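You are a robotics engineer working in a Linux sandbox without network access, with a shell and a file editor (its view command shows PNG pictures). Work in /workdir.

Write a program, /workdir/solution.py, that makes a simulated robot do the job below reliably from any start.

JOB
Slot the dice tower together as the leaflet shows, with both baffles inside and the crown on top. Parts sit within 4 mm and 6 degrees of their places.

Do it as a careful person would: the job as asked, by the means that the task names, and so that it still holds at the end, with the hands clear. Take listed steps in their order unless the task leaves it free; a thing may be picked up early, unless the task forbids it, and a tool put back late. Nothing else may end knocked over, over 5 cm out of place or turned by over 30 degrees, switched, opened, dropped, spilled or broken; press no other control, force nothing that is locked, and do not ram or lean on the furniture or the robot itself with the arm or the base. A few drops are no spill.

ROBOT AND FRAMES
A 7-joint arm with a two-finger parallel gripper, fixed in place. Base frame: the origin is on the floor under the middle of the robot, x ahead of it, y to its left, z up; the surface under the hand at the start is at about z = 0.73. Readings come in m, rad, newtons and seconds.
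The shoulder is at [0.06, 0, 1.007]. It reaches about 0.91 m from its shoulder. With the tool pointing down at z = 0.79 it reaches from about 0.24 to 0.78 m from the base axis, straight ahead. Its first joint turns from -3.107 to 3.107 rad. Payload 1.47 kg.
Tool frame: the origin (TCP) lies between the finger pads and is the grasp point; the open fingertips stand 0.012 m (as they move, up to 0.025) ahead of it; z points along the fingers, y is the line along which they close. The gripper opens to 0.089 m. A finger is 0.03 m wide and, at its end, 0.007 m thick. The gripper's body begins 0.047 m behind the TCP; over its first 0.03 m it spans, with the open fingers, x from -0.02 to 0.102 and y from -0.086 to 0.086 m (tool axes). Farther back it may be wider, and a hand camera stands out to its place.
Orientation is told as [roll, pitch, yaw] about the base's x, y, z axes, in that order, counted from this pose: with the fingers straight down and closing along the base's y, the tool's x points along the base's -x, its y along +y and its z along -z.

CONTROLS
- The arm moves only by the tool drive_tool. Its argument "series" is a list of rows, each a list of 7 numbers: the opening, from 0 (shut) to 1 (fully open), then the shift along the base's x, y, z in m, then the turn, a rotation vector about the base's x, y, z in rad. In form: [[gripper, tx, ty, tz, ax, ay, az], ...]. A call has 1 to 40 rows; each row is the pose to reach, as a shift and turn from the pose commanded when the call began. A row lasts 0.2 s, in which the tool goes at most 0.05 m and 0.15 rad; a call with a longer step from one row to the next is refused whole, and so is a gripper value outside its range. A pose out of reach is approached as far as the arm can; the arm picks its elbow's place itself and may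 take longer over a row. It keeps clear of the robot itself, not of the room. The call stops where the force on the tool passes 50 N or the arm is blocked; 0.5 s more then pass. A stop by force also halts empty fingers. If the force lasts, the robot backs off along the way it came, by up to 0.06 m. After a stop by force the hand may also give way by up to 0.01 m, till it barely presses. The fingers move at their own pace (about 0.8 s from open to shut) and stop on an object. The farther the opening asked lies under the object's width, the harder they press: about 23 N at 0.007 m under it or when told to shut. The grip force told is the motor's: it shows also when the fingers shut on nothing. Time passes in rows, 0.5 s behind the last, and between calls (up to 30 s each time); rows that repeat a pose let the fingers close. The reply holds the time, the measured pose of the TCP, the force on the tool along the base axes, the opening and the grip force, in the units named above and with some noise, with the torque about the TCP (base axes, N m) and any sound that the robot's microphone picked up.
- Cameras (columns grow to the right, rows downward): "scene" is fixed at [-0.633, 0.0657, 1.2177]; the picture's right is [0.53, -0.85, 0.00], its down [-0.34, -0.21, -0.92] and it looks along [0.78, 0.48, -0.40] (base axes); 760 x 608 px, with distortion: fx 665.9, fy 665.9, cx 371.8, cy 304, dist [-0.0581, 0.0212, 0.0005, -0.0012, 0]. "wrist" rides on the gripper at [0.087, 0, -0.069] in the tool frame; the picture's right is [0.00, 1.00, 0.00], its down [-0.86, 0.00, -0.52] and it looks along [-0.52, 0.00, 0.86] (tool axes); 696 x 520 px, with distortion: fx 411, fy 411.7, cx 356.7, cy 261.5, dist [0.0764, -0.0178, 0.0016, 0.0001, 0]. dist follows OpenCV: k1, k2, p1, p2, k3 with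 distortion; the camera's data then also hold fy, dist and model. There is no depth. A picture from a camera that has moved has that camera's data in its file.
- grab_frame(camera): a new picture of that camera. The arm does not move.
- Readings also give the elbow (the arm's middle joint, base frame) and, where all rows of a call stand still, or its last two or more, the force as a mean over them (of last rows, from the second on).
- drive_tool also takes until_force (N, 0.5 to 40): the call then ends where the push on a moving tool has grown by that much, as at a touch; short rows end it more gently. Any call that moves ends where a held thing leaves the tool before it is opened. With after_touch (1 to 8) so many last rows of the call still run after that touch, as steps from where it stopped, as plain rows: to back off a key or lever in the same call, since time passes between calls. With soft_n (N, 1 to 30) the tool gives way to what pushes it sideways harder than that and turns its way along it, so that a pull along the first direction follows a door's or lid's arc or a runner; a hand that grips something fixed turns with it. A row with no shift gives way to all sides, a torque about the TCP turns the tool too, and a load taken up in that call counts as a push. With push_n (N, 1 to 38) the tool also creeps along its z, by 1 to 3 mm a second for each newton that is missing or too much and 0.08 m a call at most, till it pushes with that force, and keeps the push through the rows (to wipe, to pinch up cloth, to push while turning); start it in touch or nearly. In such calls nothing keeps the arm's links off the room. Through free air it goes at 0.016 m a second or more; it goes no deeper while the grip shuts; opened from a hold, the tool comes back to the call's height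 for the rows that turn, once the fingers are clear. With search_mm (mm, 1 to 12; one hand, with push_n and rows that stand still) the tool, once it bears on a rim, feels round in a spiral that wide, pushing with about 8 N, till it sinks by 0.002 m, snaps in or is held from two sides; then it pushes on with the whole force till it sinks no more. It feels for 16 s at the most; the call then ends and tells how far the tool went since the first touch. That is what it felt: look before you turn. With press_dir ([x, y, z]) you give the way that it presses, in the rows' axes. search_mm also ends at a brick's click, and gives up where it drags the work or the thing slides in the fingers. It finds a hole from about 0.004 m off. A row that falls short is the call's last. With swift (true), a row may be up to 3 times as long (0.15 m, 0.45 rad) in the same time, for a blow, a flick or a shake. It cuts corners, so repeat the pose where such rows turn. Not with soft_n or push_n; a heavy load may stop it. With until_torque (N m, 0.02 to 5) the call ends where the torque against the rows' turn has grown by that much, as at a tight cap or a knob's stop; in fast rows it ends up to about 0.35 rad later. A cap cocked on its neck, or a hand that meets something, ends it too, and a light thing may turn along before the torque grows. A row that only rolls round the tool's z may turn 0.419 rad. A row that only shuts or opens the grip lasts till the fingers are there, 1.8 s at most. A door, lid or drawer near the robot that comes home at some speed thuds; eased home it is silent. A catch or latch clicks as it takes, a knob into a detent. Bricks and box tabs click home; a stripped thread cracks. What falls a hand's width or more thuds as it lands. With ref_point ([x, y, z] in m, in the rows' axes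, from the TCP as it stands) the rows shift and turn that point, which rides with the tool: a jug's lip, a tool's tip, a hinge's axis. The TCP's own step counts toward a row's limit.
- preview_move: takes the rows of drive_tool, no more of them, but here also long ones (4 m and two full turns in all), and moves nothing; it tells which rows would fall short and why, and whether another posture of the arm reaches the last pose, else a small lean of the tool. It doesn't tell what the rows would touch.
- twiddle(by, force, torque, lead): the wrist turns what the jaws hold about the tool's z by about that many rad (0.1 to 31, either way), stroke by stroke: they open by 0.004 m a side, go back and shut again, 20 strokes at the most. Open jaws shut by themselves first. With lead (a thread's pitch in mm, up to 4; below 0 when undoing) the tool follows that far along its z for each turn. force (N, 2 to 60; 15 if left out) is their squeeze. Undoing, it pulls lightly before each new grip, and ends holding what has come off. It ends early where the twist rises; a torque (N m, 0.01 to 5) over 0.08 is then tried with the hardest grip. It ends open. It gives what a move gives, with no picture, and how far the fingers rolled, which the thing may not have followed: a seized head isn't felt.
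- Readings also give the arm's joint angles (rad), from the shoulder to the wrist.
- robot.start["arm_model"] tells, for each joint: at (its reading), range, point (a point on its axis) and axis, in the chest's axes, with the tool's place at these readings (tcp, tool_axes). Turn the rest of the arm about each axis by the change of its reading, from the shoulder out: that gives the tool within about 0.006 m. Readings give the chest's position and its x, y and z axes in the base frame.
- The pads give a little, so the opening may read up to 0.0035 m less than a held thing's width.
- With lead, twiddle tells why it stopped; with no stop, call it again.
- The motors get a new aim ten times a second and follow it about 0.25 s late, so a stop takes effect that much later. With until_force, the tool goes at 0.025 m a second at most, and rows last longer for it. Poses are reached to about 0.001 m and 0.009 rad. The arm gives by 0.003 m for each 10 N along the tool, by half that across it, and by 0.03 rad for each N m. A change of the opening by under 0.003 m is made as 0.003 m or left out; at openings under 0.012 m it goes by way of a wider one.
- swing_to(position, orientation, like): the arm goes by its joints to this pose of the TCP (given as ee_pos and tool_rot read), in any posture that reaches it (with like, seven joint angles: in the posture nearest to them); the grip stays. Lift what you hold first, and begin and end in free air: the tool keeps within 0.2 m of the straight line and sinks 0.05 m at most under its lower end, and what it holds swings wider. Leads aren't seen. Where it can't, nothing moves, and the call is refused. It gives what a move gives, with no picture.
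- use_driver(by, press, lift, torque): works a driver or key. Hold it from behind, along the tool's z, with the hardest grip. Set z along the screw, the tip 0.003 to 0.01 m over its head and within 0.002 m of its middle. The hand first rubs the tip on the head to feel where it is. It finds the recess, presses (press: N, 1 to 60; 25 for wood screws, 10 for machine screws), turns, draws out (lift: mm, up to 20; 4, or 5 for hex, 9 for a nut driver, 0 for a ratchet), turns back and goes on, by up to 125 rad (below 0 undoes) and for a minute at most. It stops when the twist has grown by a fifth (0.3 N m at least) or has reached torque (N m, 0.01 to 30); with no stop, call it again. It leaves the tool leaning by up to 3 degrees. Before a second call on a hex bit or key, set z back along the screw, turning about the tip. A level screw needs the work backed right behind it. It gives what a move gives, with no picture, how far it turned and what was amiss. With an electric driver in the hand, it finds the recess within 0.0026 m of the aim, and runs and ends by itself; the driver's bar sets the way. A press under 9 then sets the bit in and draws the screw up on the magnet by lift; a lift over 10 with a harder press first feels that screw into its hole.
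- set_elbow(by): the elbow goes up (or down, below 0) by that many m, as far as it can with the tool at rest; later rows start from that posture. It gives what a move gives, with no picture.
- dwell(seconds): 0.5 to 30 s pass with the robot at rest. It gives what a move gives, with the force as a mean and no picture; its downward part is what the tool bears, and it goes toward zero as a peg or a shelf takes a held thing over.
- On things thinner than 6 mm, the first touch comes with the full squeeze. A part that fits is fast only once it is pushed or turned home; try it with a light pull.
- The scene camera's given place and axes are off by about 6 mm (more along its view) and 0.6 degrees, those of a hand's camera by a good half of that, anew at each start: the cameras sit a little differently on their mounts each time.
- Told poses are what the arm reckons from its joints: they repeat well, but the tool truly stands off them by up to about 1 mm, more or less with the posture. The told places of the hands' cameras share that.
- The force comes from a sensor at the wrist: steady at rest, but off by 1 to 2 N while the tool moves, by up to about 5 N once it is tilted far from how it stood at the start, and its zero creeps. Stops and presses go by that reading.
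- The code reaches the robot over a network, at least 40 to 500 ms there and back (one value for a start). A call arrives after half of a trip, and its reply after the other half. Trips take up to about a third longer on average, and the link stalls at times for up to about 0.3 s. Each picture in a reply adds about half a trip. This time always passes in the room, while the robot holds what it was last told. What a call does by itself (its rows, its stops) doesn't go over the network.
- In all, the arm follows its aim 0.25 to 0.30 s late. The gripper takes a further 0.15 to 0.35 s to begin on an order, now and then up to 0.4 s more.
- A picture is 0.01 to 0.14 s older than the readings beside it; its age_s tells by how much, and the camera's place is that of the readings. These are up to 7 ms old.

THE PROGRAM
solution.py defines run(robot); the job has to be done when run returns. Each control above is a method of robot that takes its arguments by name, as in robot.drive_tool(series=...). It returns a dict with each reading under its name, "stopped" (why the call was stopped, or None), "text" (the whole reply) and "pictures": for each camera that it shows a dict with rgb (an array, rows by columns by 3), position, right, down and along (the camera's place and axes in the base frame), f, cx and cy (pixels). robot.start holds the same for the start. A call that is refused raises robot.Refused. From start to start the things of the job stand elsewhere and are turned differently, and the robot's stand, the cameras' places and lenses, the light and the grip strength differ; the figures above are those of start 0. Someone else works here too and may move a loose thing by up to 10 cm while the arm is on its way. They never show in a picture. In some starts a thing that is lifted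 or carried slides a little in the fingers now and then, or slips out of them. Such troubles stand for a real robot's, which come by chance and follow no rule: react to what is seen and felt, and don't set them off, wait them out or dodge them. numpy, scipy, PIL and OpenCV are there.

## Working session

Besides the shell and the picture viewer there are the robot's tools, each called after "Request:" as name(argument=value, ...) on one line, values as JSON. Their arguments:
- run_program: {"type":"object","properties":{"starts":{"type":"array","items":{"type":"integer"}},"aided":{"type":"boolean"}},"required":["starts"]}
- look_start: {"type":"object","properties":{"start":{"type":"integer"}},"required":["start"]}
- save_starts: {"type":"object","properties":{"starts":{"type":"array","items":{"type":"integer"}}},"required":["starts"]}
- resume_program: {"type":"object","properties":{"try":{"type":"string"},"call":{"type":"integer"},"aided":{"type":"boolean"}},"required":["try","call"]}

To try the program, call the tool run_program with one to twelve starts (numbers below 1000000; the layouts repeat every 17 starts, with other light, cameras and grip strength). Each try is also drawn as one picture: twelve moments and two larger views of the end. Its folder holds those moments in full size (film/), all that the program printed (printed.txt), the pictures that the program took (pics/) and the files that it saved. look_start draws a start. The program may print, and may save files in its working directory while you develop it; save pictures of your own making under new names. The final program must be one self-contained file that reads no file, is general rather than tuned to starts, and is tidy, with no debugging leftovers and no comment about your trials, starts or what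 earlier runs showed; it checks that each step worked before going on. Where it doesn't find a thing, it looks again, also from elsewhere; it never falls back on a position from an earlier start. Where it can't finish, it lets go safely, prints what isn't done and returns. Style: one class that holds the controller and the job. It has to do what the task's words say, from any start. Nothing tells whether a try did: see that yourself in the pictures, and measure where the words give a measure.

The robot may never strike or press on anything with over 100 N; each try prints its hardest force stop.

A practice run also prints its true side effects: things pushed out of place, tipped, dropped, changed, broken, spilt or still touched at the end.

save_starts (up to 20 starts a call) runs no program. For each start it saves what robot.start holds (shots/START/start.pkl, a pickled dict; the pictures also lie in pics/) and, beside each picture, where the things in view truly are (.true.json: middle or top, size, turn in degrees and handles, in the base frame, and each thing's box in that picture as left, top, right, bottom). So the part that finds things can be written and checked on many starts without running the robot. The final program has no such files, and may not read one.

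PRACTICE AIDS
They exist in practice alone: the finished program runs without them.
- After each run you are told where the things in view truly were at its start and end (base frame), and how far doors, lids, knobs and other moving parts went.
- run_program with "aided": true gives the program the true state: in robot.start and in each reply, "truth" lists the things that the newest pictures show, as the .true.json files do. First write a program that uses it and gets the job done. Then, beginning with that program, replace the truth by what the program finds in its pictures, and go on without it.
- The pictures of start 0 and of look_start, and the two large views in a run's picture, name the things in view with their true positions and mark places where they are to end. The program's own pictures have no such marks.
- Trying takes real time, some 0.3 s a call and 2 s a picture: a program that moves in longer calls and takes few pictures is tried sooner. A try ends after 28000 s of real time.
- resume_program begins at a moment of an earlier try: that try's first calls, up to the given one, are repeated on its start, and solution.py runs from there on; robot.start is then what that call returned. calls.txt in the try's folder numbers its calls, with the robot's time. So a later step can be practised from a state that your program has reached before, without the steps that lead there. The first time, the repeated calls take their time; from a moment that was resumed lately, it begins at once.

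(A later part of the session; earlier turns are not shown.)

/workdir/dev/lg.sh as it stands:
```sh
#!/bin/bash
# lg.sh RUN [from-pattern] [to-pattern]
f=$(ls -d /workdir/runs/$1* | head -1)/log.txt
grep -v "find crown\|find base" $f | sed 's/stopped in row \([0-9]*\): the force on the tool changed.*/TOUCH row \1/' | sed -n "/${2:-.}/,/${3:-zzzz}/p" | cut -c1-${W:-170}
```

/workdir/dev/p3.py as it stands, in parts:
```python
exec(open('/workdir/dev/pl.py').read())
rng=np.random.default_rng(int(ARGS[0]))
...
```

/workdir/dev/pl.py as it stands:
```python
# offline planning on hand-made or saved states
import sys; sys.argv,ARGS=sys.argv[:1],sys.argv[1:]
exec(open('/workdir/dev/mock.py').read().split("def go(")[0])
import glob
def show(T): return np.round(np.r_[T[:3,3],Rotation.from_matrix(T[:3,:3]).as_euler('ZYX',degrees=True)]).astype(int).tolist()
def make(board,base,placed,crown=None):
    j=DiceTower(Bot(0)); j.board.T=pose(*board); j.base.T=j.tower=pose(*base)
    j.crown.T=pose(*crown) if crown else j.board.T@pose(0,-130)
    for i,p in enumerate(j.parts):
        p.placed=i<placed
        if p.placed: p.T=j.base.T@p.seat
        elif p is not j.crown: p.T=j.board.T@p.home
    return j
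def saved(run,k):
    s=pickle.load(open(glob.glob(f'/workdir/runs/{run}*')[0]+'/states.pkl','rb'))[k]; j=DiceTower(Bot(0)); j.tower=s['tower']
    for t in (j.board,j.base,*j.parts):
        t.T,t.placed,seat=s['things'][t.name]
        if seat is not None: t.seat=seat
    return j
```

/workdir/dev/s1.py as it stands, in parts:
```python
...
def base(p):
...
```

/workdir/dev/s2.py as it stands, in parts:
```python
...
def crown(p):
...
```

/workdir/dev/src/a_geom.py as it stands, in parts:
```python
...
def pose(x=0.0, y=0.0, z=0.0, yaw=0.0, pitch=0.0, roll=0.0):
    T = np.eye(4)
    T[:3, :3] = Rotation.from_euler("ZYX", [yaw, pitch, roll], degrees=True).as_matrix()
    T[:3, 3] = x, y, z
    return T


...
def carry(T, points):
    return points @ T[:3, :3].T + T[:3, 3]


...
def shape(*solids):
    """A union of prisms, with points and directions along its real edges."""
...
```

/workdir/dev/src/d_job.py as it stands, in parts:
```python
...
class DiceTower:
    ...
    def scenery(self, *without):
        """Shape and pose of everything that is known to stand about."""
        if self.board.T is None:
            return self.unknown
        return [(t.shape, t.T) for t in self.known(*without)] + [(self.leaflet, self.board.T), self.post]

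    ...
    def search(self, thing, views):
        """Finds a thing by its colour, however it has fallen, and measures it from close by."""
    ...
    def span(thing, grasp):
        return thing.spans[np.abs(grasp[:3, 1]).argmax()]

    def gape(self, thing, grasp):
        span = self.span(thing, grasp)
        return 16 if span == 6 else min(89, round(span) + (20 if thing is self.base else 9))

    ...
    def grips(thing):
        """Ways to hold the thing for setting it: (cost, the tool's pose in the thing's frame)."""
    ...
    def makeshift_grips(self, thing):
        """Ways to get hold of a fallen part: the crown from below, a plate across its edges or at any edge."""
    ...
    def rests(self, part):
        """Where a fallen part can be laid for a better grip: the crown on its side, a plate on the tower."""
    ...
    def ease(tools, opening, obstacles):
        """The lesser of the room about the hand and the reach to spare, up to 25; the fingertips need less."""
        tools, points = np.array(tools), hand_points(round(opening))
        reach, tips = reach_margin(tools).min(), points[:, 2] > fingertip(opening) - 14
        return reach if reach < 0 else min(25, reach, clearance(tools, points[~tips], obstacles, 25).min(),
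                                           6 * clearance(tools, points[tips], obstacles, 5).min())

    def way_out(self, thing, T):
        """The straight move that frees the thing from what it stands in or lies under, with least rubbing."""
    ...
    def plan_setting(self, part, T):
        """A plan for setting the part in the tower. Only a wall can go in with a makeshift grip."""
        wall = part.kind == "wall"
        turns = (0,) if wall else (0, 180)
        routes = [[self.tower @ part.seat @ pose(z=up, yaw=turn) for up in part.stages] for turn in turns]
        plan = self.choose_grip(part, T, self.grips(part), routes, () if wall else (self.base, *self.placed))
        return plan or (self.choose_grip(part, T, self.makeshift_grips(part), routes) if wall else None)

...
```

```bash
cd /workdir/dev; python3 br.py 018 | sed 's/\(SURVEY [^!]*!![^!]*!! \)\1\+/\1(rep) /g' | cut -c1-1500
```

```text
018_start27 SURVEY SET_DOWN |firsid |secsid |uppbaf DROP(upper [-199, -93, 144]) !!the upper baffle slipped out of the fingers!! PUT_BACK SURVEY SEARCHuppbaf |uppbaf RETRIEVEuppbaf lowshare49 SET_DOWN stop[-16] |lowbaf DROP(lower [100, -77, 113]) !!the lower baffle slipped out of the fingers!! PUT_BACK SURVEY SEARCHlowbaf |lowbaf RETRIEVElowbaf DRAGlowbaf stop[-8] weak:fit409 approach lower=0.48 SET_DOWN lowshare43 weak:fit465 align second=0.48 off:lower[0.7,2.7,0.6] |bluend DROP(blue [-210, 7, 131]) lowshare31 !!the blue end panel slipped out of the fingers!! PUT_BACK SURVEY weak:fit510 survey board=0.16 SEARCHcro !!the crown wasn't found!! PUT_BACK SURVEY weak:fit587 survey board=0.16 SEARCHcro !!the crown wasn't found!! PUT_BACK SURVEY weak:fit648 survey board=0.15 SEARCHcro !!the crown wasn't found!! PUT_BACK SURVEY weak:fit693 survey board=0.16 SEARCHcro !!the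 crown wasn't found!! PUT_BACK SURVEY weak:fit770 survey board=0.16 SEARCHcro !!the crown wasn't found!! PUT_BACK SURVEY weak:fit815 survey board=0.16 SEARCHcro !!the crown wasn't found!! PUT_BACK SURVEY weak:fit860 survey board=0.16 SEARCHcro !!the crown wasn't found!! PUT_BACK SURVEY weak:fit929 survey board=0.16 SEARCHcro !!the crown wasn't found!! PUT_BACK SURVEY weak:fit998 survey board=0.16 SEARCHcro !!the crown wasn't found!! PUT_BACK SURVEY weak:fit1059 survey board=0.18 SEARCHcro !!the crown wasn't found!! PUT_BACK SURVEY weak:fit1136 survey board=0.15 SEARCHcro !!the crown wasn't found!! PUT_BACK PUT_BACK 
018_start29 SURVEY SET_DOWN |firsid |secsid |uppbaf DROP(upper [191, -93, 130]) !!the upper baffle slipped out of the fingers!! PUT_BACK SURVEY SEARCHuppbaf |uppbaf RETRIEVEuppbaf !!the upper baffle can't be taken where it lies!! PUT_BACK SURVEY |uppbaf RETRIEVEuppbaf !!the upper baffle can't be taken where it lies!! PUT_BACK SURVEY |uppbaf RETRIEVEuppbaf !!the upper baffle can't be taken where it lies!! PUT_BACK SURVEY |uppbaf RETRIEVEuppbaf !!the upper baffle can't be taken where it lies!! PUT_BACK SURVEY |uppbaf RETRIEVEuppbaf !!the upper baffle can't be taken where it lies!! PUT_BACK SURVEY |uppbaf RETRIEVEuppbaf !!the upper baffle can't be taken where it lies!! PUT_BACK SURVEY |uppbaf RETRIEVEuppbaf !!the upper baffle can't be taken where it lies!! PUT_BACK SURVEY |uppbaf RETRIEVEuppbaf !!the upper baffle can't be taken where it lies!! PUT_BACK SURVEY |uppbaf RETRIEVEuppbaf !!the upper baffle can't be taken where it lies!! PUT_BACK SURVEY |uppbaf RETRIEVEuppbaf !!the upper baffle can't be taken where it lies!! PUT_BACK SURVEY |uppbaf RETRIEVEuppbaf !!the upper baffle can't be taken where it lies!! PUT_BACK SURVEY |uppbaf RETRIEVEuppbaf !!the upper baffle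 can't be taken where it lies!! PUT_BACK SURVEY |uppbaf RETRIEVEuppbaf !!the upper baffle can't be taken where it lies!! PUT_BACK PUT_BACK END 2 max 0.4 t1832
018_start30 SURVEY SET_DOWN |firsid |secsid |uppbaf DROP(upper [202, -97, 109]) !!the upper baffle slipped out of the fingers!! PUT_BACK SURVEY SEARCHuppbaf |uppbaf RETRIEVEuppbaf SET_DOWN |lowbaf DROP(lower [-208, -111, 120]) !!the lower baffle slipped out of the fingers!! PUT_BACK SURVEY SEARCHlowbaf |lowbaf RETRIEVElowbaf DRAGlowbaf stop[-6] stop[8] !!the lower baffle can't be taken where it lies!! PUT_BACK SURVEY SEARCHlowbaf |lowbaf RETRIEVElowbaf DRAGlowbaf stop[-11] stop[8] !!the lower baffle can't be taken where it lies!! PUT_BACK SURVEY SEARCHlowbaf |lowbaf RETRIEVElowbaf DRAGlowbaf stop[-6] slide(-0,0,-0°) SET_DOWN !!the fingers didn't get the lower baffle!! PUT_BACK SURVEY |lowbaf |bluend DROP(blue [-52, -10, 299]) !!the blue end panel slipped out of the fingers!! PUT_BACK SURVEY SEARCHbluend |bluend RETRIEVEbluend !!the blue end panel can't be taken where it lies!! PUT_BACK SURVEY |bluend RETRIEVEbluend !!the blue end panel can't be taken where it lies!! PUT_BACK SURVEY |bluend RETRIEVEbluend !!the blue end panel can't be taken where it lies!! PUT_BACK SURVEY |bluend RETRIEVEbluend !!the blue end panel can't be taken where it lies!! PUT_BACK SURVEY |bluend RETRIEVEbluend !!the blue end panel can't be taken where it lies!! PUT_BACK SURVEY |bluend RETRIEVEbluend !!the blue end panel can't be taken where it lies!! PUT_BACK SURVEY |bluend RETRIEVEbluend !!the blue end panel can't be taken where it lies!! PUT_BACK SURVEY |bluend RETRIEVEbluend !!the blue end panel can'
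018_start33 SURVEY !!the base slipped out of the fingers!! PUT_BACK SURVEY slide(-3,-6,4°) SET_DOWN |firsid |secsid |uppbaf DROP(upper [207, -97, 62]) !!the upper baffle slipped out of the fingers!! PUT_BACK SURVEY SEARCHuppbaf |uppbaf RETRIEVEuppbaf DRAGuppbaf stop[-5] !!the upper baffle slipped out of the fingers!! PUT_BACK PUT_BACK SURVEY SEARCHuppbaf |uppbaf RETRIEVEuppbaf DRAGuppbaf stop[-7] stop[15] !!the upper baffle can't be taken where it lies!! PUT_BACK SURVEY SEARCHuppbaf |uppbaf RETRIEVEuppbaf SET_DOWN |lowbaf DROP(lower [-150, -77, 179]) !!the lower baffle slipped out of the fingers!! PUT_BACK SURVEY SEARCHlowbaf |lowbaf RETRIEVElowbaf DRAGlowbaf !!the lower baffle can't be drawn out of where it lies!! PUT_BACK SURVEY |lowbaf RETRIEVElowbaf DRAGlowbaf !!the lower baffle can't be drawn out of where it lies!! PUT_BACK SURVEY |lowbaf RETRIEVElowbaf DRAGlowbaf !!the lower baffle can't be drawn out of where it lies!! PUT_BACK SURVEY |lowbaf RETRIEVElowbaf DRAGlowbaf !!the lower baffle can't be drawn out of where it lies!! PUT_BACK SURVEY |lowbaf RETRIEVElowbaf DRAGlowbaf !!the lower baffle can't be drawn out of where it lies!! PUT_BACK SURVEY |lowbaf RETRIEVElowbaf DRAGlowbaf !!the lower baffle can't be drawn out of where it lies!! PUT_BACK SURVEY |lowbaf RETRIEVElowbaf DRAGlowbaf !!the lower baffle can't be drawn out of where it lies!! PUT_BACK SURVEY |lowbaf RETRIEVElowbaf DRAGlowbaf !!the lower baffle can't be drawn out of where it lies!! PUT_BACK SURVEY |lowbaf RE
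```

```bash
cd /workdir/dev; W=190 ./lg.sh 018_start27 "set_part blue" "crown wasn" | head -70
```

```text
> set_part blue end panel cpu 243
> take blue end panel cpu 243
     plan cost 20 grasp [0.0, 0.0, -24.0, 180.0, 0.0, 180.0] tool [247.0, 611.0, 900.0, 225.0, -0.0, -0.0] -> [304.0, 461.0, 936.0, 60.0, -0.0, 0.0] out [-0.0, 0.0, 30.0]
  #315 t949 3  [288.8 526.6 1037.2] F[0.1 -0.7 0.2] w16.0 J[0.9 0.5 0.4 1.2 -0.3 1.6 -0.7] sw31  
  #316 t954 25  [247.3 610.7 965.4] F[0.1 -0.7 0.1] w16.0 J[0.8 0.7 0.8 1.2 -0.5 1.4 -2.4] sw65  
    fit471 approach blue end v[105] share 0.86 n 152 step [-0.28 -0.13 -0.05 0.17 0.0 -0.54]
  #318 t956 3  [246.9 610.7 958.2] F[0.2 -0.6 0.4] w16.0 J[0.8 0.7 0.7 1.2 -0.5 1.4 -2.4] sw67  
  #319 t959 13 5 [246.5 609.8 900.1] F[0.2 -0.7 0.4] w16.0 J[0.8 0.8 0.7 1.3 -0.5 1.3 -2.4] sw76  
     arrived [0.63, -0.07, -0.08, 0.09, -0.01, -0.2]
  #320 t961 3  [246.5 609.8 900.2] F[0.5 -0.9 0.5] w6.1 J[0.8 0.8 0.7 1.3 -0.5 1.3 -2.4] sw76  
  #321 t964 10  [246.4 610.1 930.1] F[0.2 -0.6 -0.3] w6.1 J[0.8 0.7 0.7 1.3 -0.5 1.3 -2.4] sw72  
   truth [('blue end pa', 245, 611, 862, -45.0, 0)]
     load fit472.. 71 62 49 37 28 29 30 32 71 change [0.7, 0.6, 0.6, -0.3, 1.1, -0.0] centre [245.0, 610.0, 861.0]
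  #324 t968 5  [248.5 605.4 938.0] F[0.1 -0.7 -0.4] w6.1 J[0.8 0.7 0.7 1.3 -0.5 1.3 -2.3] sw69  
DROP(blue [-210, 7, 131])
  #325 t970 4  [248.3 605.5 938.2] F[0.2 -0.6 0.2] w12.7 J[0.8 0.7 0.7 1.3 -0.5 1.3 -2.3] sw69  
  #326 t971 3  [247.7 606.1 938.0] F[-1.3 0.3 0.3] w8.4 J[0.8 0.7 0.7 1.3 -0.5 1.3 -2.3] sw71  
> insert blue end panel cpu 246
> align blue end panel cpu 246
   truth [('blue end pa', 235, 597, 837, -45.0, 12)]
     load fit481.. 27 25 23 26 24 31 27 26 change [0.0, 0.0, 0.0, 0.0, 0.0, -0.0] centre [246.0, 606.0, 869.0]
    fit489 align second s+second s+lower ba+lower ba v[108] share 0.86 n 44 step [0.2 0.14 0.0 -0.0 0.01 -0.01]
  #329 t980 33  [263.7 566.8 990.7] F[1.8 0.3 -12.2] w18.4 J[0.8 0.5 0.7 1.4 -0.3 1.3 -1.7] sw55  
!! SETBACK the blue end panel slipped out of the fingers
> regroup cpu 246
> put_back cpu 246
  #330 t981 3  [263.0 567.0 991.7] F[0.0 -0.7 0.4] w28.9 J[0.8 0.5 0.6 1.4 -0.3 1.4 -1.7] sw54  
  #331 t984 12  [263.4 567.1 1042.3] F[0.0 -0.4 0.3] w28.9 J[0.8 0.5 0.6 1.2 -0.3 1.5 -1.7] sw48  
  #332 t987 8  [99.5 559.8 1096.6] F[0.3 -0.7 0.2] w28.9 J[1.0 0.4 0.7 1.3 -0.3 1.6 -1.3] sw45  
  #333 t988 swing_to  [99.3 559.3 1096.7] F[0.0 -0.5 0.2] w28.9 J[1.4 0.3 0.1 1.3 -0.0 1.6 -1.4] sw3  
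> survey cpu 246
  #334 t990 3  [99.5 559.3 1096.7] F[0.1 -0.7 0.2] w88.7 J[1.4 0.3 0.1 1.3 -0.0 1.6 -1.4] sw4  
  #335 t996 23  [356.6 419.5 1062.9] F[0.0 -0.6 0.3] w88.7 J[1.2 0.1 -0.2 1.6 -0.1 1.4 -0.0] sw-7  
  #336 t1001 23  [597.2 289.1 1031.2] F[-0.1 -0.7 0.3] w88.7 J[1.0 0.5 -0.6 1.3 0.1 1.4 1.3] sw-45  
   truth [('blue end pa', 208, 556, 797, -71.0, 83), ('dice tower ', 326, 350, 772, -56.0, 0), ('green felt ', 350, 378, 742, -71.0, 0), ('red end pan', 432, 178, 806, -71.0, 0), ('slotted s
  #338 t1005 13  [337.5 444.8 1162.1] F[0.1 -0.4 0.1] w88.7 J[1.7 0.2 -0.5 1.3 -0.4 1.7 1.8] sw-23  
  #340 t1009 15  [314.8 320.2 1025.6] F[0.0 -0.6 0.3] w88.7 J[1.6 -0.3 -0.6 2.1 -0.2 1.3 2.3] sw51  
  #342 t1015 25  [341.6 390.7 1034.2] F[0.1 -0.9 0.2] w88.7 J[1.7 0.0 -0.8 1.8 0.0 1.3 -0.1] sw-0  
  #343 t1021 25  [366.9 456.2 1043.1] F[0.0 -0.7 0.4] w88.7 J[1.6 0.3 -0.7 1.5 0.2 1.4 -2.3] sw-40  
  #345 t1024 11  [172.4 599.0 1031.0] F[0.0 -0.8 0.5] w88.7 J[1.7 0.5 -0.6 1.3 0.5 1.4 -1.6] sw-43  
    hand_eye [-0.93, 3.42, -6.17, -0.24, 0.09, -0.23]
     guess base fit490.. 25 74 30 26 -> [326.7, 349.8, 739.3, -55.7, -0.1, 0.0]
     guess crown fit498.. 26 29 26 -> None
     guess crown fit504.. 25 29 25 -> None
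  #347 t1038 10  [189.9 367.4 1003.5] F[0.0 -0.6 0.3] w88.7 J[1.9 -0.4 -0.5 2.2 -0.3 1.2 -1.6] sw55  
  #349 t1046 28  [435.0 511.7 912.5] F[0.1 -0.8 0.4] w88.7 J[1.4 0.8 -0.8 1.2 0.5 1.4 -0.3] sw-74  
  #351 t1054 28  [355.1 280.6 912.8] F[0.0 -0.8 0.4] w88.7 J[1.3 -0.2 -0.6 2.4 -0.0 0.9 2.0] sw29  
    hand_eye [-0.93, 3.36, -7.02, -0.26, 0.09, -0.22]
    fit510 survey board v[110 111 112 113 114 115 116 117] share 0.16 n 1978 step [-3.65 3.73 0.62 0.0 0.0 -0.09]
     guess base fit511.. 73 73 26 26 -> [326.6, 349.8, 739.7, -55.8, -0.1, 0.1]
     guess crown fit519.. 9 13 27 29 -> None
     guess crown fit527.. 11 11 32 27 -> None
> search crown cpu 280
     guess crown fit535.. 7 25 11 17 11 14 21 28 39 20 -> None
!! SETBACK the crown wasn't found
```

View /workdir/runs/018_start27/film.png

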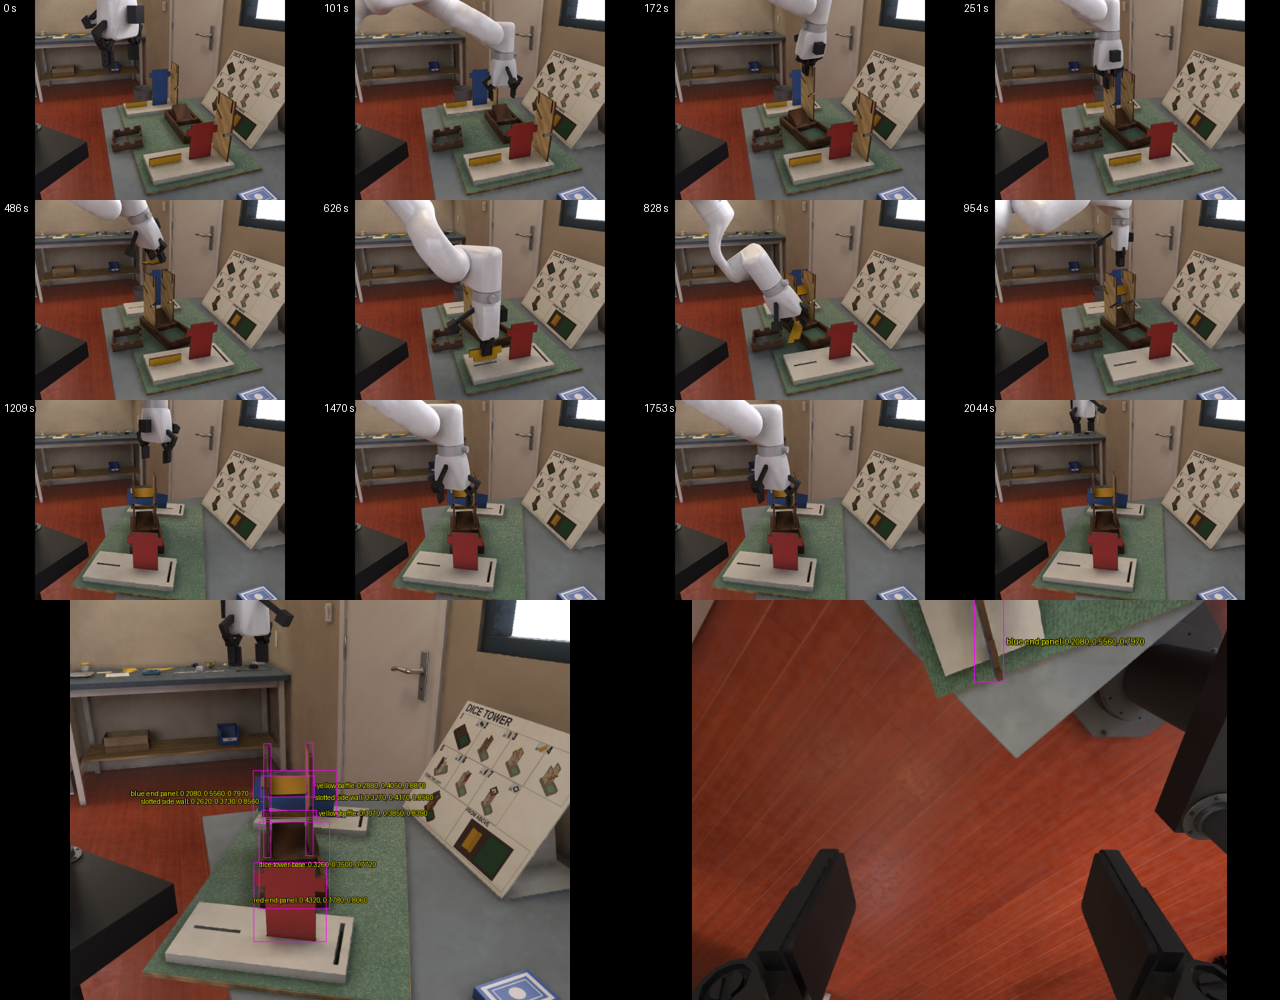

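```bash
cd /workdir/dev; cat > q1.py <<'EOF'
exec(open('/workdir/dev/pl.py').read())
for run,k,name in (('018_start29',1,'upper'),('018_start30',7,'blue'),('018_start33',6,'lower')):
    j=saved(run,k); p=next(p for p in j.parts if name in p.name); B=inv(j.board.T)
    print(run,p.name,show(B@p.T),'mid',carry(B@p.T,p.shape.hull.mean(0)).round(),'axes z',p.T[2,:3].round(2),'base',show(B@j.base.T),'crown',show(B@j.crown.T))
    routes=[[pose(z=35)@T,T] for T in j.rests(p) if j.plan_setting(p,T)]
    G=j.makeshift_grips(p); out=j.way_out(p,p.T); here=j.scenery(p)
    E=[(j.ease([p.T@g@pose(z=-b) for b in (0,25,60)]+[out@p.T@g],j.gape(p,g),here),c,g) for c,g in G+j.grips(p)]
    ok=[e for e in E if e[0]>3]; print(' routes',len(routes),'takeable',len(ok),'of',len(E),'out',out[:3,3].round(), 'best',max(e[0] for e in E))
    for e,c,g in sorted(ok,key=lambda e:-e[0])[:8]: print('   ',round(e),c,show(g),'span',j.span(p,g),'set',round(max(j.ease([T@g for T in r],j.gape(p,g),here) for r in routes)))
EOF
python3 q1.py; W=150 ./lg.sh 018_start30 "> drag" "SETBACK" | head -24
```

```text
018_start29 upper baffle [187, -88, 58, 158, 0, 0] mid [187. -87.  37.] axes z [ 0.   -0.01  1.  ] base [15, 40, 0, -180, 0, 0] crown [-25, -135, 0, 140, 0, 0]
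 routes 6 takeable 0 of 256 out [-0. -0. 30.] best 0.44018084
018_start30 blue end panel [-51, 223, 41, -91, 78, 179] mid [-51. 132.  61.] axes z [-0.98  0.   -0.21] base [11, 25, 1, -180, 0, 0] crown [1, -139, 0, 26, 0, 0]
 routes 10 takeable 8 of 302 out [ -0. -19.  23.] best 18.16961
    18 12.5 [-33, 0, -94, -180, -65, 0] span 6 set -27
    11 0.0 [0, 0, -184, -180, 0, 0] span 6 set -203
    11 12.5 [0, 0, -184, 0, 25, 0] span 6 set -119
    11 12.5 [0, 0, -184, -180, -25, 0] span 6 set -119
    11 25.0 [0, 0, -184, 0, 50, 0] span 6 set -13
    11 25.0 [0, 0, -184, -180, -50, 0] span 6 set -28
    11 25.0 [-33, 0, -94, 0, 40, 0] span 6 set -8
    11 25.0 [-33, 0, -94, 180, -40, 0] span 6 set -27
018_start33 lower baffle [-93, 21, 2, 178, 0, 91] mid [-94.   0.   3.] axes z [-0.    1.   -0.02] base [17, 70, 1, 166, 0, 0] crown [-48, -81, 0, 84, 0, 0]
 routes 10 takeable 0 of 256 out [ 0.  0. 40.] best -2.9739242
> drag lower baffle cpu 207
  #259 t852 3  [140.0 643.0 1051.2] F[-0.8 -0.1 0.5] w0.0 J[1.0 0.7 0.8 1.0 -0.4 1.5 0.9] sw53  
  #260 t860 35  [-163.9 484.1 835.4] F[-0.5 -0.2 0.6] w0.0 J[1.0 0.8 1.2 1.9 -0.8 1.1 -0.9] sw161  
  #261 t863 11  [-163.8 483.6 788.9] F[-0.5 0.0 0.1] w0.0 J[1.1 0.8 1.1 1.9 -0.9 1.0 -0.9] sw164  
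  #262 t865 7 4 [-163.8 483.8 785.4] F[-0.1 0.2 0.6] w0.0 J[1.1 0.9 1.1 1.9 -0.9 1.0 -0.9] sw164 TOUCH row 5
     NOT ARRIVED [-0.34, 0.16, -6.05, -0.0, 0.17, 0.12]
  #263 t870 21  [-111.8 513.3 776.9] F[1.1 -1.9 4.7] w0.0 J[1.0 0.9 1.1 1.9 -0.9 1.0 -1.0] sw162  
     NOT ARRIVED [0.11, -0.48, 8.5, 0.11, -0.29, -0.34]
  #264 t872 8  [-112.1 513.0 795.9] F[0.0 -0.1 0.1] w0.0 J[1.0 0.8 1.1 1.9 -0.9 1.0 -1.0] sw159  
> examine lower baffle cpu 225
  #265 t875 8  [-122.7 505.5 905.4] F[-0.5 -0.2 0.0] w0.0 J[0.8 0.8 1.4 1.7 -0.7 1.3 -1.5] sw164  
   truth [('yellow baff', -130, 499, 751, 180.0, 116)]
  #267 t881 24  [-116.6 516.2 913.4] F[-0.8 0.1 0.7] w0.0 J[1.1 0.5 0.9 1.8 -0.3 1.1 0.6] sw83  
  #268 t886 23  [-72.7 512.1 901.7] F[-0.5 0.1 0.3] w0.0 J[1.3 0.3 0.6 1.9 -0.2 1.0 2.0] sw44  
     guess lower baffle fit391.. 25 32 33 33 -> None
!! SETBACK the lower baffle can't be taken where it lies
> drag lower baffle cpu 274
  #307 t1037 3  [140.6 642.7 1050.1] F[-0.2 0.2 0.6] w0.0 J[0.9 0.8 1.1 1.0 -0.6 1.5 1.0] sw76  
  #308 t1043 21  [-129.9 499.5 827.2] F[-0.1 0.3 0.2] w0.0 J[0.9 0.8 1.2 1.9 -0.9 1.1 0.8] sw166  
  #309 t1046 11  [-130.8 499.6 782.4] F[-0.3 -0.1 0.6] w0.0 J[1.0 0.9 1.1 1.9 -1.0 1.0 0.8] sw169  
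  #310 t1047 8 4 [-130.9 499.5 782.5] F[0.3 -0.6 1.1] w0.0 J[1.0 0.9 1.1 1.9 -1.0 1.0 0.8] sw169 TOUCH row 3
     NOT ARRIVED [0.06, -0.79, -10.89, -0.12, -0.23, -0.3]
  #311 t1052 22  [-131.0 439.2 774.9] F[-0.3 0.1 0.1] w0.0 J[0.9 0.8 1.2 2.1 -1.0 0.9 0.9] sw175  
     NOT ARRIVED [-0.25, -0.17, 7.6, 0.0, -0.0, 0.11]
```

```bash
cd /workdir/runs; python3 - <<'EOF'
from PIL import Image
import glob
ims=[]
for r in ('018_start29','018_start30','018_start33'):
    f=sorted(glob.glob(r+'/pics/*_scene.png'))[-1]; im=Image.open(f); ims.append(im.crop((130,130,680,560)))
W=Image.new('RGB',(1650,430))
for i,im in enumerate(ims): W.paste(im,(550*i,0))
W.save('/workdir/pics/a.png')
EOF
```

```text
(no output)
```

View /workdir/pics/a.png

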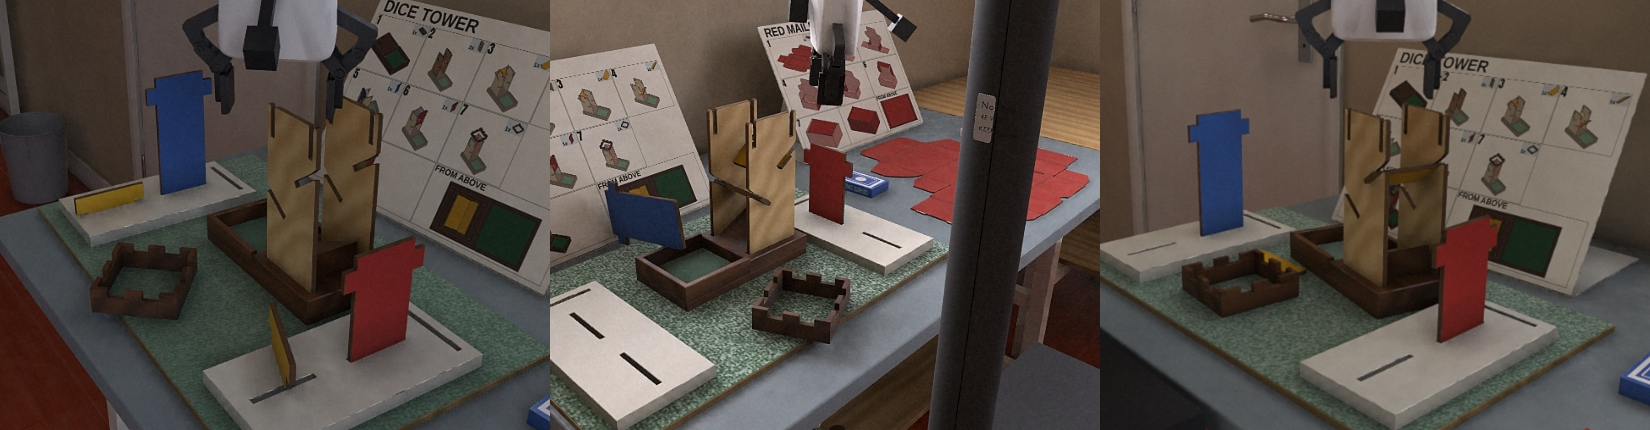

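```bash
cd /workdir/dev; cat > sl.py <<'EOF'
import sys,glob,re,json
for pre in sys.argv[1:]:
  for run in sorted(glob.glob(f'/workdir/runs/{pre}*')):
    L=open(run+'/log.txt').read().split('\n'); fn=''; part=''; k=0; out=[]; last=[]
    for i,l in enumerate(L):
        if l.startswith('>'):
            w=l.split(); fn=w[1]
            if fn=='take': part=w[2]; k=0
        if 'load fit' in l:
            e=json.loads(re.search(r'change (\[.*?\])',l).group(1)); k+=1
            if max(map(abs,e[:3]))>4: out.append(f'{part}:{fn}{k}:{max(e[:3],key=abs):.0f}')
        if l.startswith('  #'): last.append(l)
        if 'slipped' in l and not any('DROP' in x for x in L[i-6:i]):
            out.append('\n    LOST '+part+' '+fn+' k%d\n      '%k+'\n      '.join(re.sub(r'J\[.*?\] sw\S+','',x)[:170] for x in last[-3:])+'\n')
    if out: print(run.split('/')[-1],*out)
EOF
python3 sl.py 011 012 013 014 015 016 018
```

```text
011_start3 
    LOST upper align k0
        #131 t397 3  [187.8 503.2 931.3] F[-2.3 -1.9 0.6] w5.9   
        #132 t402 27 7 [171.6 508.3 919.8] F[-1.2 -2.6 2.1] w5.9  stopped in row 21: the force on the tool changed by as much as was asked; the commanded pose now lies on the r
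        #133 t405 10  [187.9 502.2 929.9] F[-1.7 -2.0 -1.1] w0.0  stopped in row 10: the held thing left the tool; the commanded pose is now the measured one stopped in row 10:
 
    LOST upper align k0
        #131 t397 3  [187.8 503.2 931.3] F[-2.3 -1.9 0.6] w5.9   
        #132 t402 27 7 [171.6 508.3 919.8] F[-1.2 -2.6 2.1] w5.9  stopped in row 21: the force on the tool changed by as much as was asked; the commanded pose now lies on the r
        #133 t405 10  [187.9 502.2 929.9] F[-1.7 -2.0 -1.1] w0.0  stopped in row 10: the held thing left the tool; the commanded pose is now the measured one stopped in row 10:
 
    LOST upper align k0
        #131 t397 3  [187.8 503.2 931.3] F[-2.3 -1.9 0.6] w5.9   
        #132 t402 27 7 [171.6 508.3 919.8] F[-1.2 -2.6 2.1] w5.9  stopped in row 21: the force on the tool changed by as much as was asked; the commanded pose now lies on the r
        #133 t405 10  [187.9 502.2 929.9] F[-1.7 -2.0 -1.1] w0.0  stopped in row 10: the held thing left the tool; the commanded pose is now the measured one stopped in row 10:

012_start11 upper:take1:-10
012_start3 base:take1:-34 
    LOST base take k1
        #30 t112 15  [4.8 535.1 841.7] F[-0.2 -0.2 -3.1] w64.0   
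        #33 t120 24  [47.5 508.2 862.1] F[-0.1 -0.4 -0.4] w11.2  stopped in row 14: the held thing left the tool; the commanded pose is now the measured one stopped in row 14: 
        #34 t128 34  [120.9 520.2 867.6] F[-0.3 -0.4 -0.2] w0.0   
 
    LOST base take k1
        #30 t112 15  [4.8 535.1 841.7] F[-0.2 -0.2 -3.1] w64.0   
        #33 t120 24  [47.5 508.2 862.1] F[-0.1 -0.4 -0.4] w11.2  stopped in row 14: the held thing left the tool; the commanded pose is now the measured one stopped in row 14: 
        #34 t128 34  [120.9 520.2 867.6] F[-0.3 -0.4 -0.2] w0.0   
 
    LOST base take k1
        #30 t112 15  [4.8 535.1 841.7] F[-0.2 -0.2 -3.1] w64.0   
        #33 t120 24  [47.5 508.2 862.1] F[-0.1 -0.4 -0.4] w11.2  stopped in row 14: the held thing left the tool; the commanded pose is now the measured one stopped in row 14: 
        #34 t128 34  [120.9 520.2 867.6] F[-0.3 -0.4 -0.2] w0.0   

013_start17 upper:align2:-10 upper:align3:6 lower:align2:-8
013_start18 first:take1:-14 blue:take1:-6
013_start19 base:take1:-32 base:let_go3:-6 second:align2:-5 
    LOST blue take k1
        #171 t547 10  [-206.9 604.3 933.5] F[0.6 -0.2 0.1] w5.9   
        #174 t552 24  [-90.1 594.1 1049.8] F[0.4 -0.4 0.5] w0.0  stopped in row 10: the held thing left the tool; the commanded pose is now the measured one stopped in row 10: 
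        #175 t554 dwell  [-90.0 594.1 1049.8] F[0.6 -0.4 0.7] w0.0   

013_start23 second:take1:-10
014_start26 lower:align5:5
014_start27 lower:align3:-16
014_start28 upper:align2:-7
014_start32 upper:align2:-9 crown:align2:-5
014_start33 second:align2:-7 blue:align2:-4
014_start34 lower:align5:5
014_start36 upper:take1:-15 
    LOST upper take k1
        #113 t387 10  [222.2 493.1 814.2] F[0.0 0.0 -0.3] w5.9   
        #116 t391 7  [214.2 493.0 822.1] F[0.0 0.4 0.4] w0.0  stopped in row 7: the held thing left the tool; the commanded pose is now the measured one stopped in row 7: the h
        #117 t393 dwell  [214.3 493.1 822.1] F[0.0 0.4 0.3] w0.0   
 lower:align2:-5 
    LOST crown take k1
        #297 t976 14  [54.3 461.7 819.2] F[-0.1 0.3 -0.6] w5.9   
        #300 t984 28  [46.7 489.3 950.8] F[-0.1 0.1 -0.4] w0.0  stopped in row 19: the held thing left the tool; the commanded pose is now the measured one stopped in row 19: t
        #301 t986 dwell  [46.7 489.3 950.6] F[-0.2 0.1 0.1] w0.0   

015_start28 lower:align2:-13 blue:take1:-30
015_start32 first:take1:-14 first:align3:-7 upper:take1:-19
016_start25 blue:align2:-32
018_start27 
    LOST blue align k2
        #325 t970 4  [248.3 605.5 938.2] F[0.2 -0.6 0.2] w12.7   
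        #326 t971 3  [247.7 606.1 938.0] F[-1.3 0.3 0.3] w8.4   
        #329 t980 33  [263.7 566.8 990.7] F[1.8 0.3 -12.2] w18.4   

018_start33 
    LOST base take k0
        #33 t110 3  [-45.0 530.4 791.0] F[0.2 -1.5 3.4] w63.9   
        #34 t113 15  [-45.0 530.7 833.0] F[-0.1 -0.1 0.1] w41.5  stopped in row 11: the held thing left the tool; the commanded pose is now the measured one stopped in row 11: 
        #35 t114 dwell  [-44.9 530.7 833.0] F[-0.1 -0.2 0.0] w0.0   
 base:take2:-6 
    LOST upper take k1
        #216 t674 24  [181.9 414.0 993.5] F[-0.2 0.2 -0.1] w41.8   
        #217 t675 23  [167.6 427.0 1006.5] F[-0.2 0.1 -0.2] w29.1  stopped in row 7: the held thing left the tool; the commanded pose is now the measured one stopped in row 7: 
        #218 t677 dwell  [167.7 427.0 1006.5] F[-0.1 0.3 0.0] w0.0   
```

```bash
cd /workdir/dev; grep -h "survey board v" ../runs/01[3-8]*/log.txt | sed 's/.*share \([0-9.]*\).*/\1/' | sort | uniq -c | tr '\n' ' '; echo; grep -h "find_board board+" ../runs/01[3-8]*/log.txt | sed 's/.*share \([0-9.]*\).*/\1/' | sort | uniq -c | tr '\n' ' '; W=170 ./lg.sh 018_start30 "> set_down" "SETBACK" | grep -n "didn't get" ; grep -n "didn't get" ../runs/018_start30/log.txt; n=$(grep -n "didn't get" ../runs/018_start30/log.txt | cut -d: -f1); sed -n "$((n-26)),$((n))p" ../runs/018_start30/log.txt | sed 's/J\[.*\] sw[-0-9]*//' | cut -c1-170
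```

```text
      2 0.15       8 0.16       1 0.18       1 0.51       1 0.52       1 0.54       1 0.55       1 0.56       1 0.57       3 0.58       5 0.59       3 0.60       6 0.61      14 0.62      14 0.63      11 0.64      21 0.65      11 0.66      10 0.67      15 0.68      12 0.69       5 0.70       3 0.71 
      2 0.62       2 0.63       3 0.65       2 0.66       2 0.67       5 0.68       7 0.69       1 0.70       2 0.71       7 0.72       2 0.73       1 0.74 260:!! SETBACK the fingers didn't get the lower baffle
654:!! SETBACK the fingers didn't get the lower baffle
     arrived [1.51, -1.12, 2.52, 0.08, -0.27, 0.03]
  #382 t1308 3 8 [80.3 587.6 984.2] F[0.4 0.6 6.1] w42.3   
     arrived [-0.11, -0.38, -1.72, 0.08, -0.44, 0.03]
> let_go cpu 349
  #383 t1311 3  [80.3 587.6 984.4] F[-0.2 0.1 0.0] w50.8   
     arrived [-0.12, -0.23, -1.23, 0.05, -0.09, 0.01]
  #384 t1314 15  [71.0 572.4 1043.6] F[-0.7 0.0 0.4] w50.8   
     arrived [1.43, -0.47, 3.19, 0.0, 0.0, -0.0]
> examine lower baffle cpu 349
  #385 t1318 16  [62.3 597.4 1105.3] F[-1.0 0.4 0.1] w50.8   
     arrived [-0.01, -1.2, 3.26, -0.18, 0.12, -0.02]
   truth [('yellow baff', 99, 619, 964, 113.0, 90)]
  #387 t1328 40  [131.5 593.4 1104.6] F[-0.1 0.1 0.6] w50.8   
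     arrived [0.01, 1.23, 4.0, -0.27, 0.36, -0.24]
     guess lower baffle fit598.. 78 45 51 78 -> [117.4, 608.4, 963.5, 59.7, 0.3, 88.6]
> take lower baffle cpu 350
     plan cost 79 grasp [0.0, 0.0, 3.0, -0.0, 0.0, 180.0] tool [120.0, 607.0, 964.0, 59.0, 45.0, 76.0] -> [45.0, 620.0, 851.0, 90.0, 0.0, -55.0] out [0.0, 0.0, 30.0]
  #389 t1330 3  [131.4 593.4 1104.6] F[-0.4 0.2 0.6] w16.1   
     arrived [-0.09, 1.25, 3.99, -0.16, 0.35, -0.35]
  #390 t1338 32  [175.9 573.7 961.6] F[-0.4 0.8 0.1] w16.1   
     arrived [-0.41, 3.54, 0.01, -0.1, 0.11, -0.25]
    fit606 approach lower ba v[124] share 0.66 n 147 step [0.01 0.0 -0.07 0.43 0.0 0.23]
  #392 t1339 3  [170.3 577.2 960.5] F[-0.2 0.7 0.5] w16.1   
     arrived [-0.24, 4.01, -0.47, -0.13, 0.06, -0.14]
  #393 t1342 13 5 [120.3 606.2 959.6] F[-0.1 0.7 0.0] w16.1   
     arrived [-0.45, 3.96, -0.66, -0.13, 0.06, -0.25]
!! SETBACK the fingers didn't get the lower baffle
```

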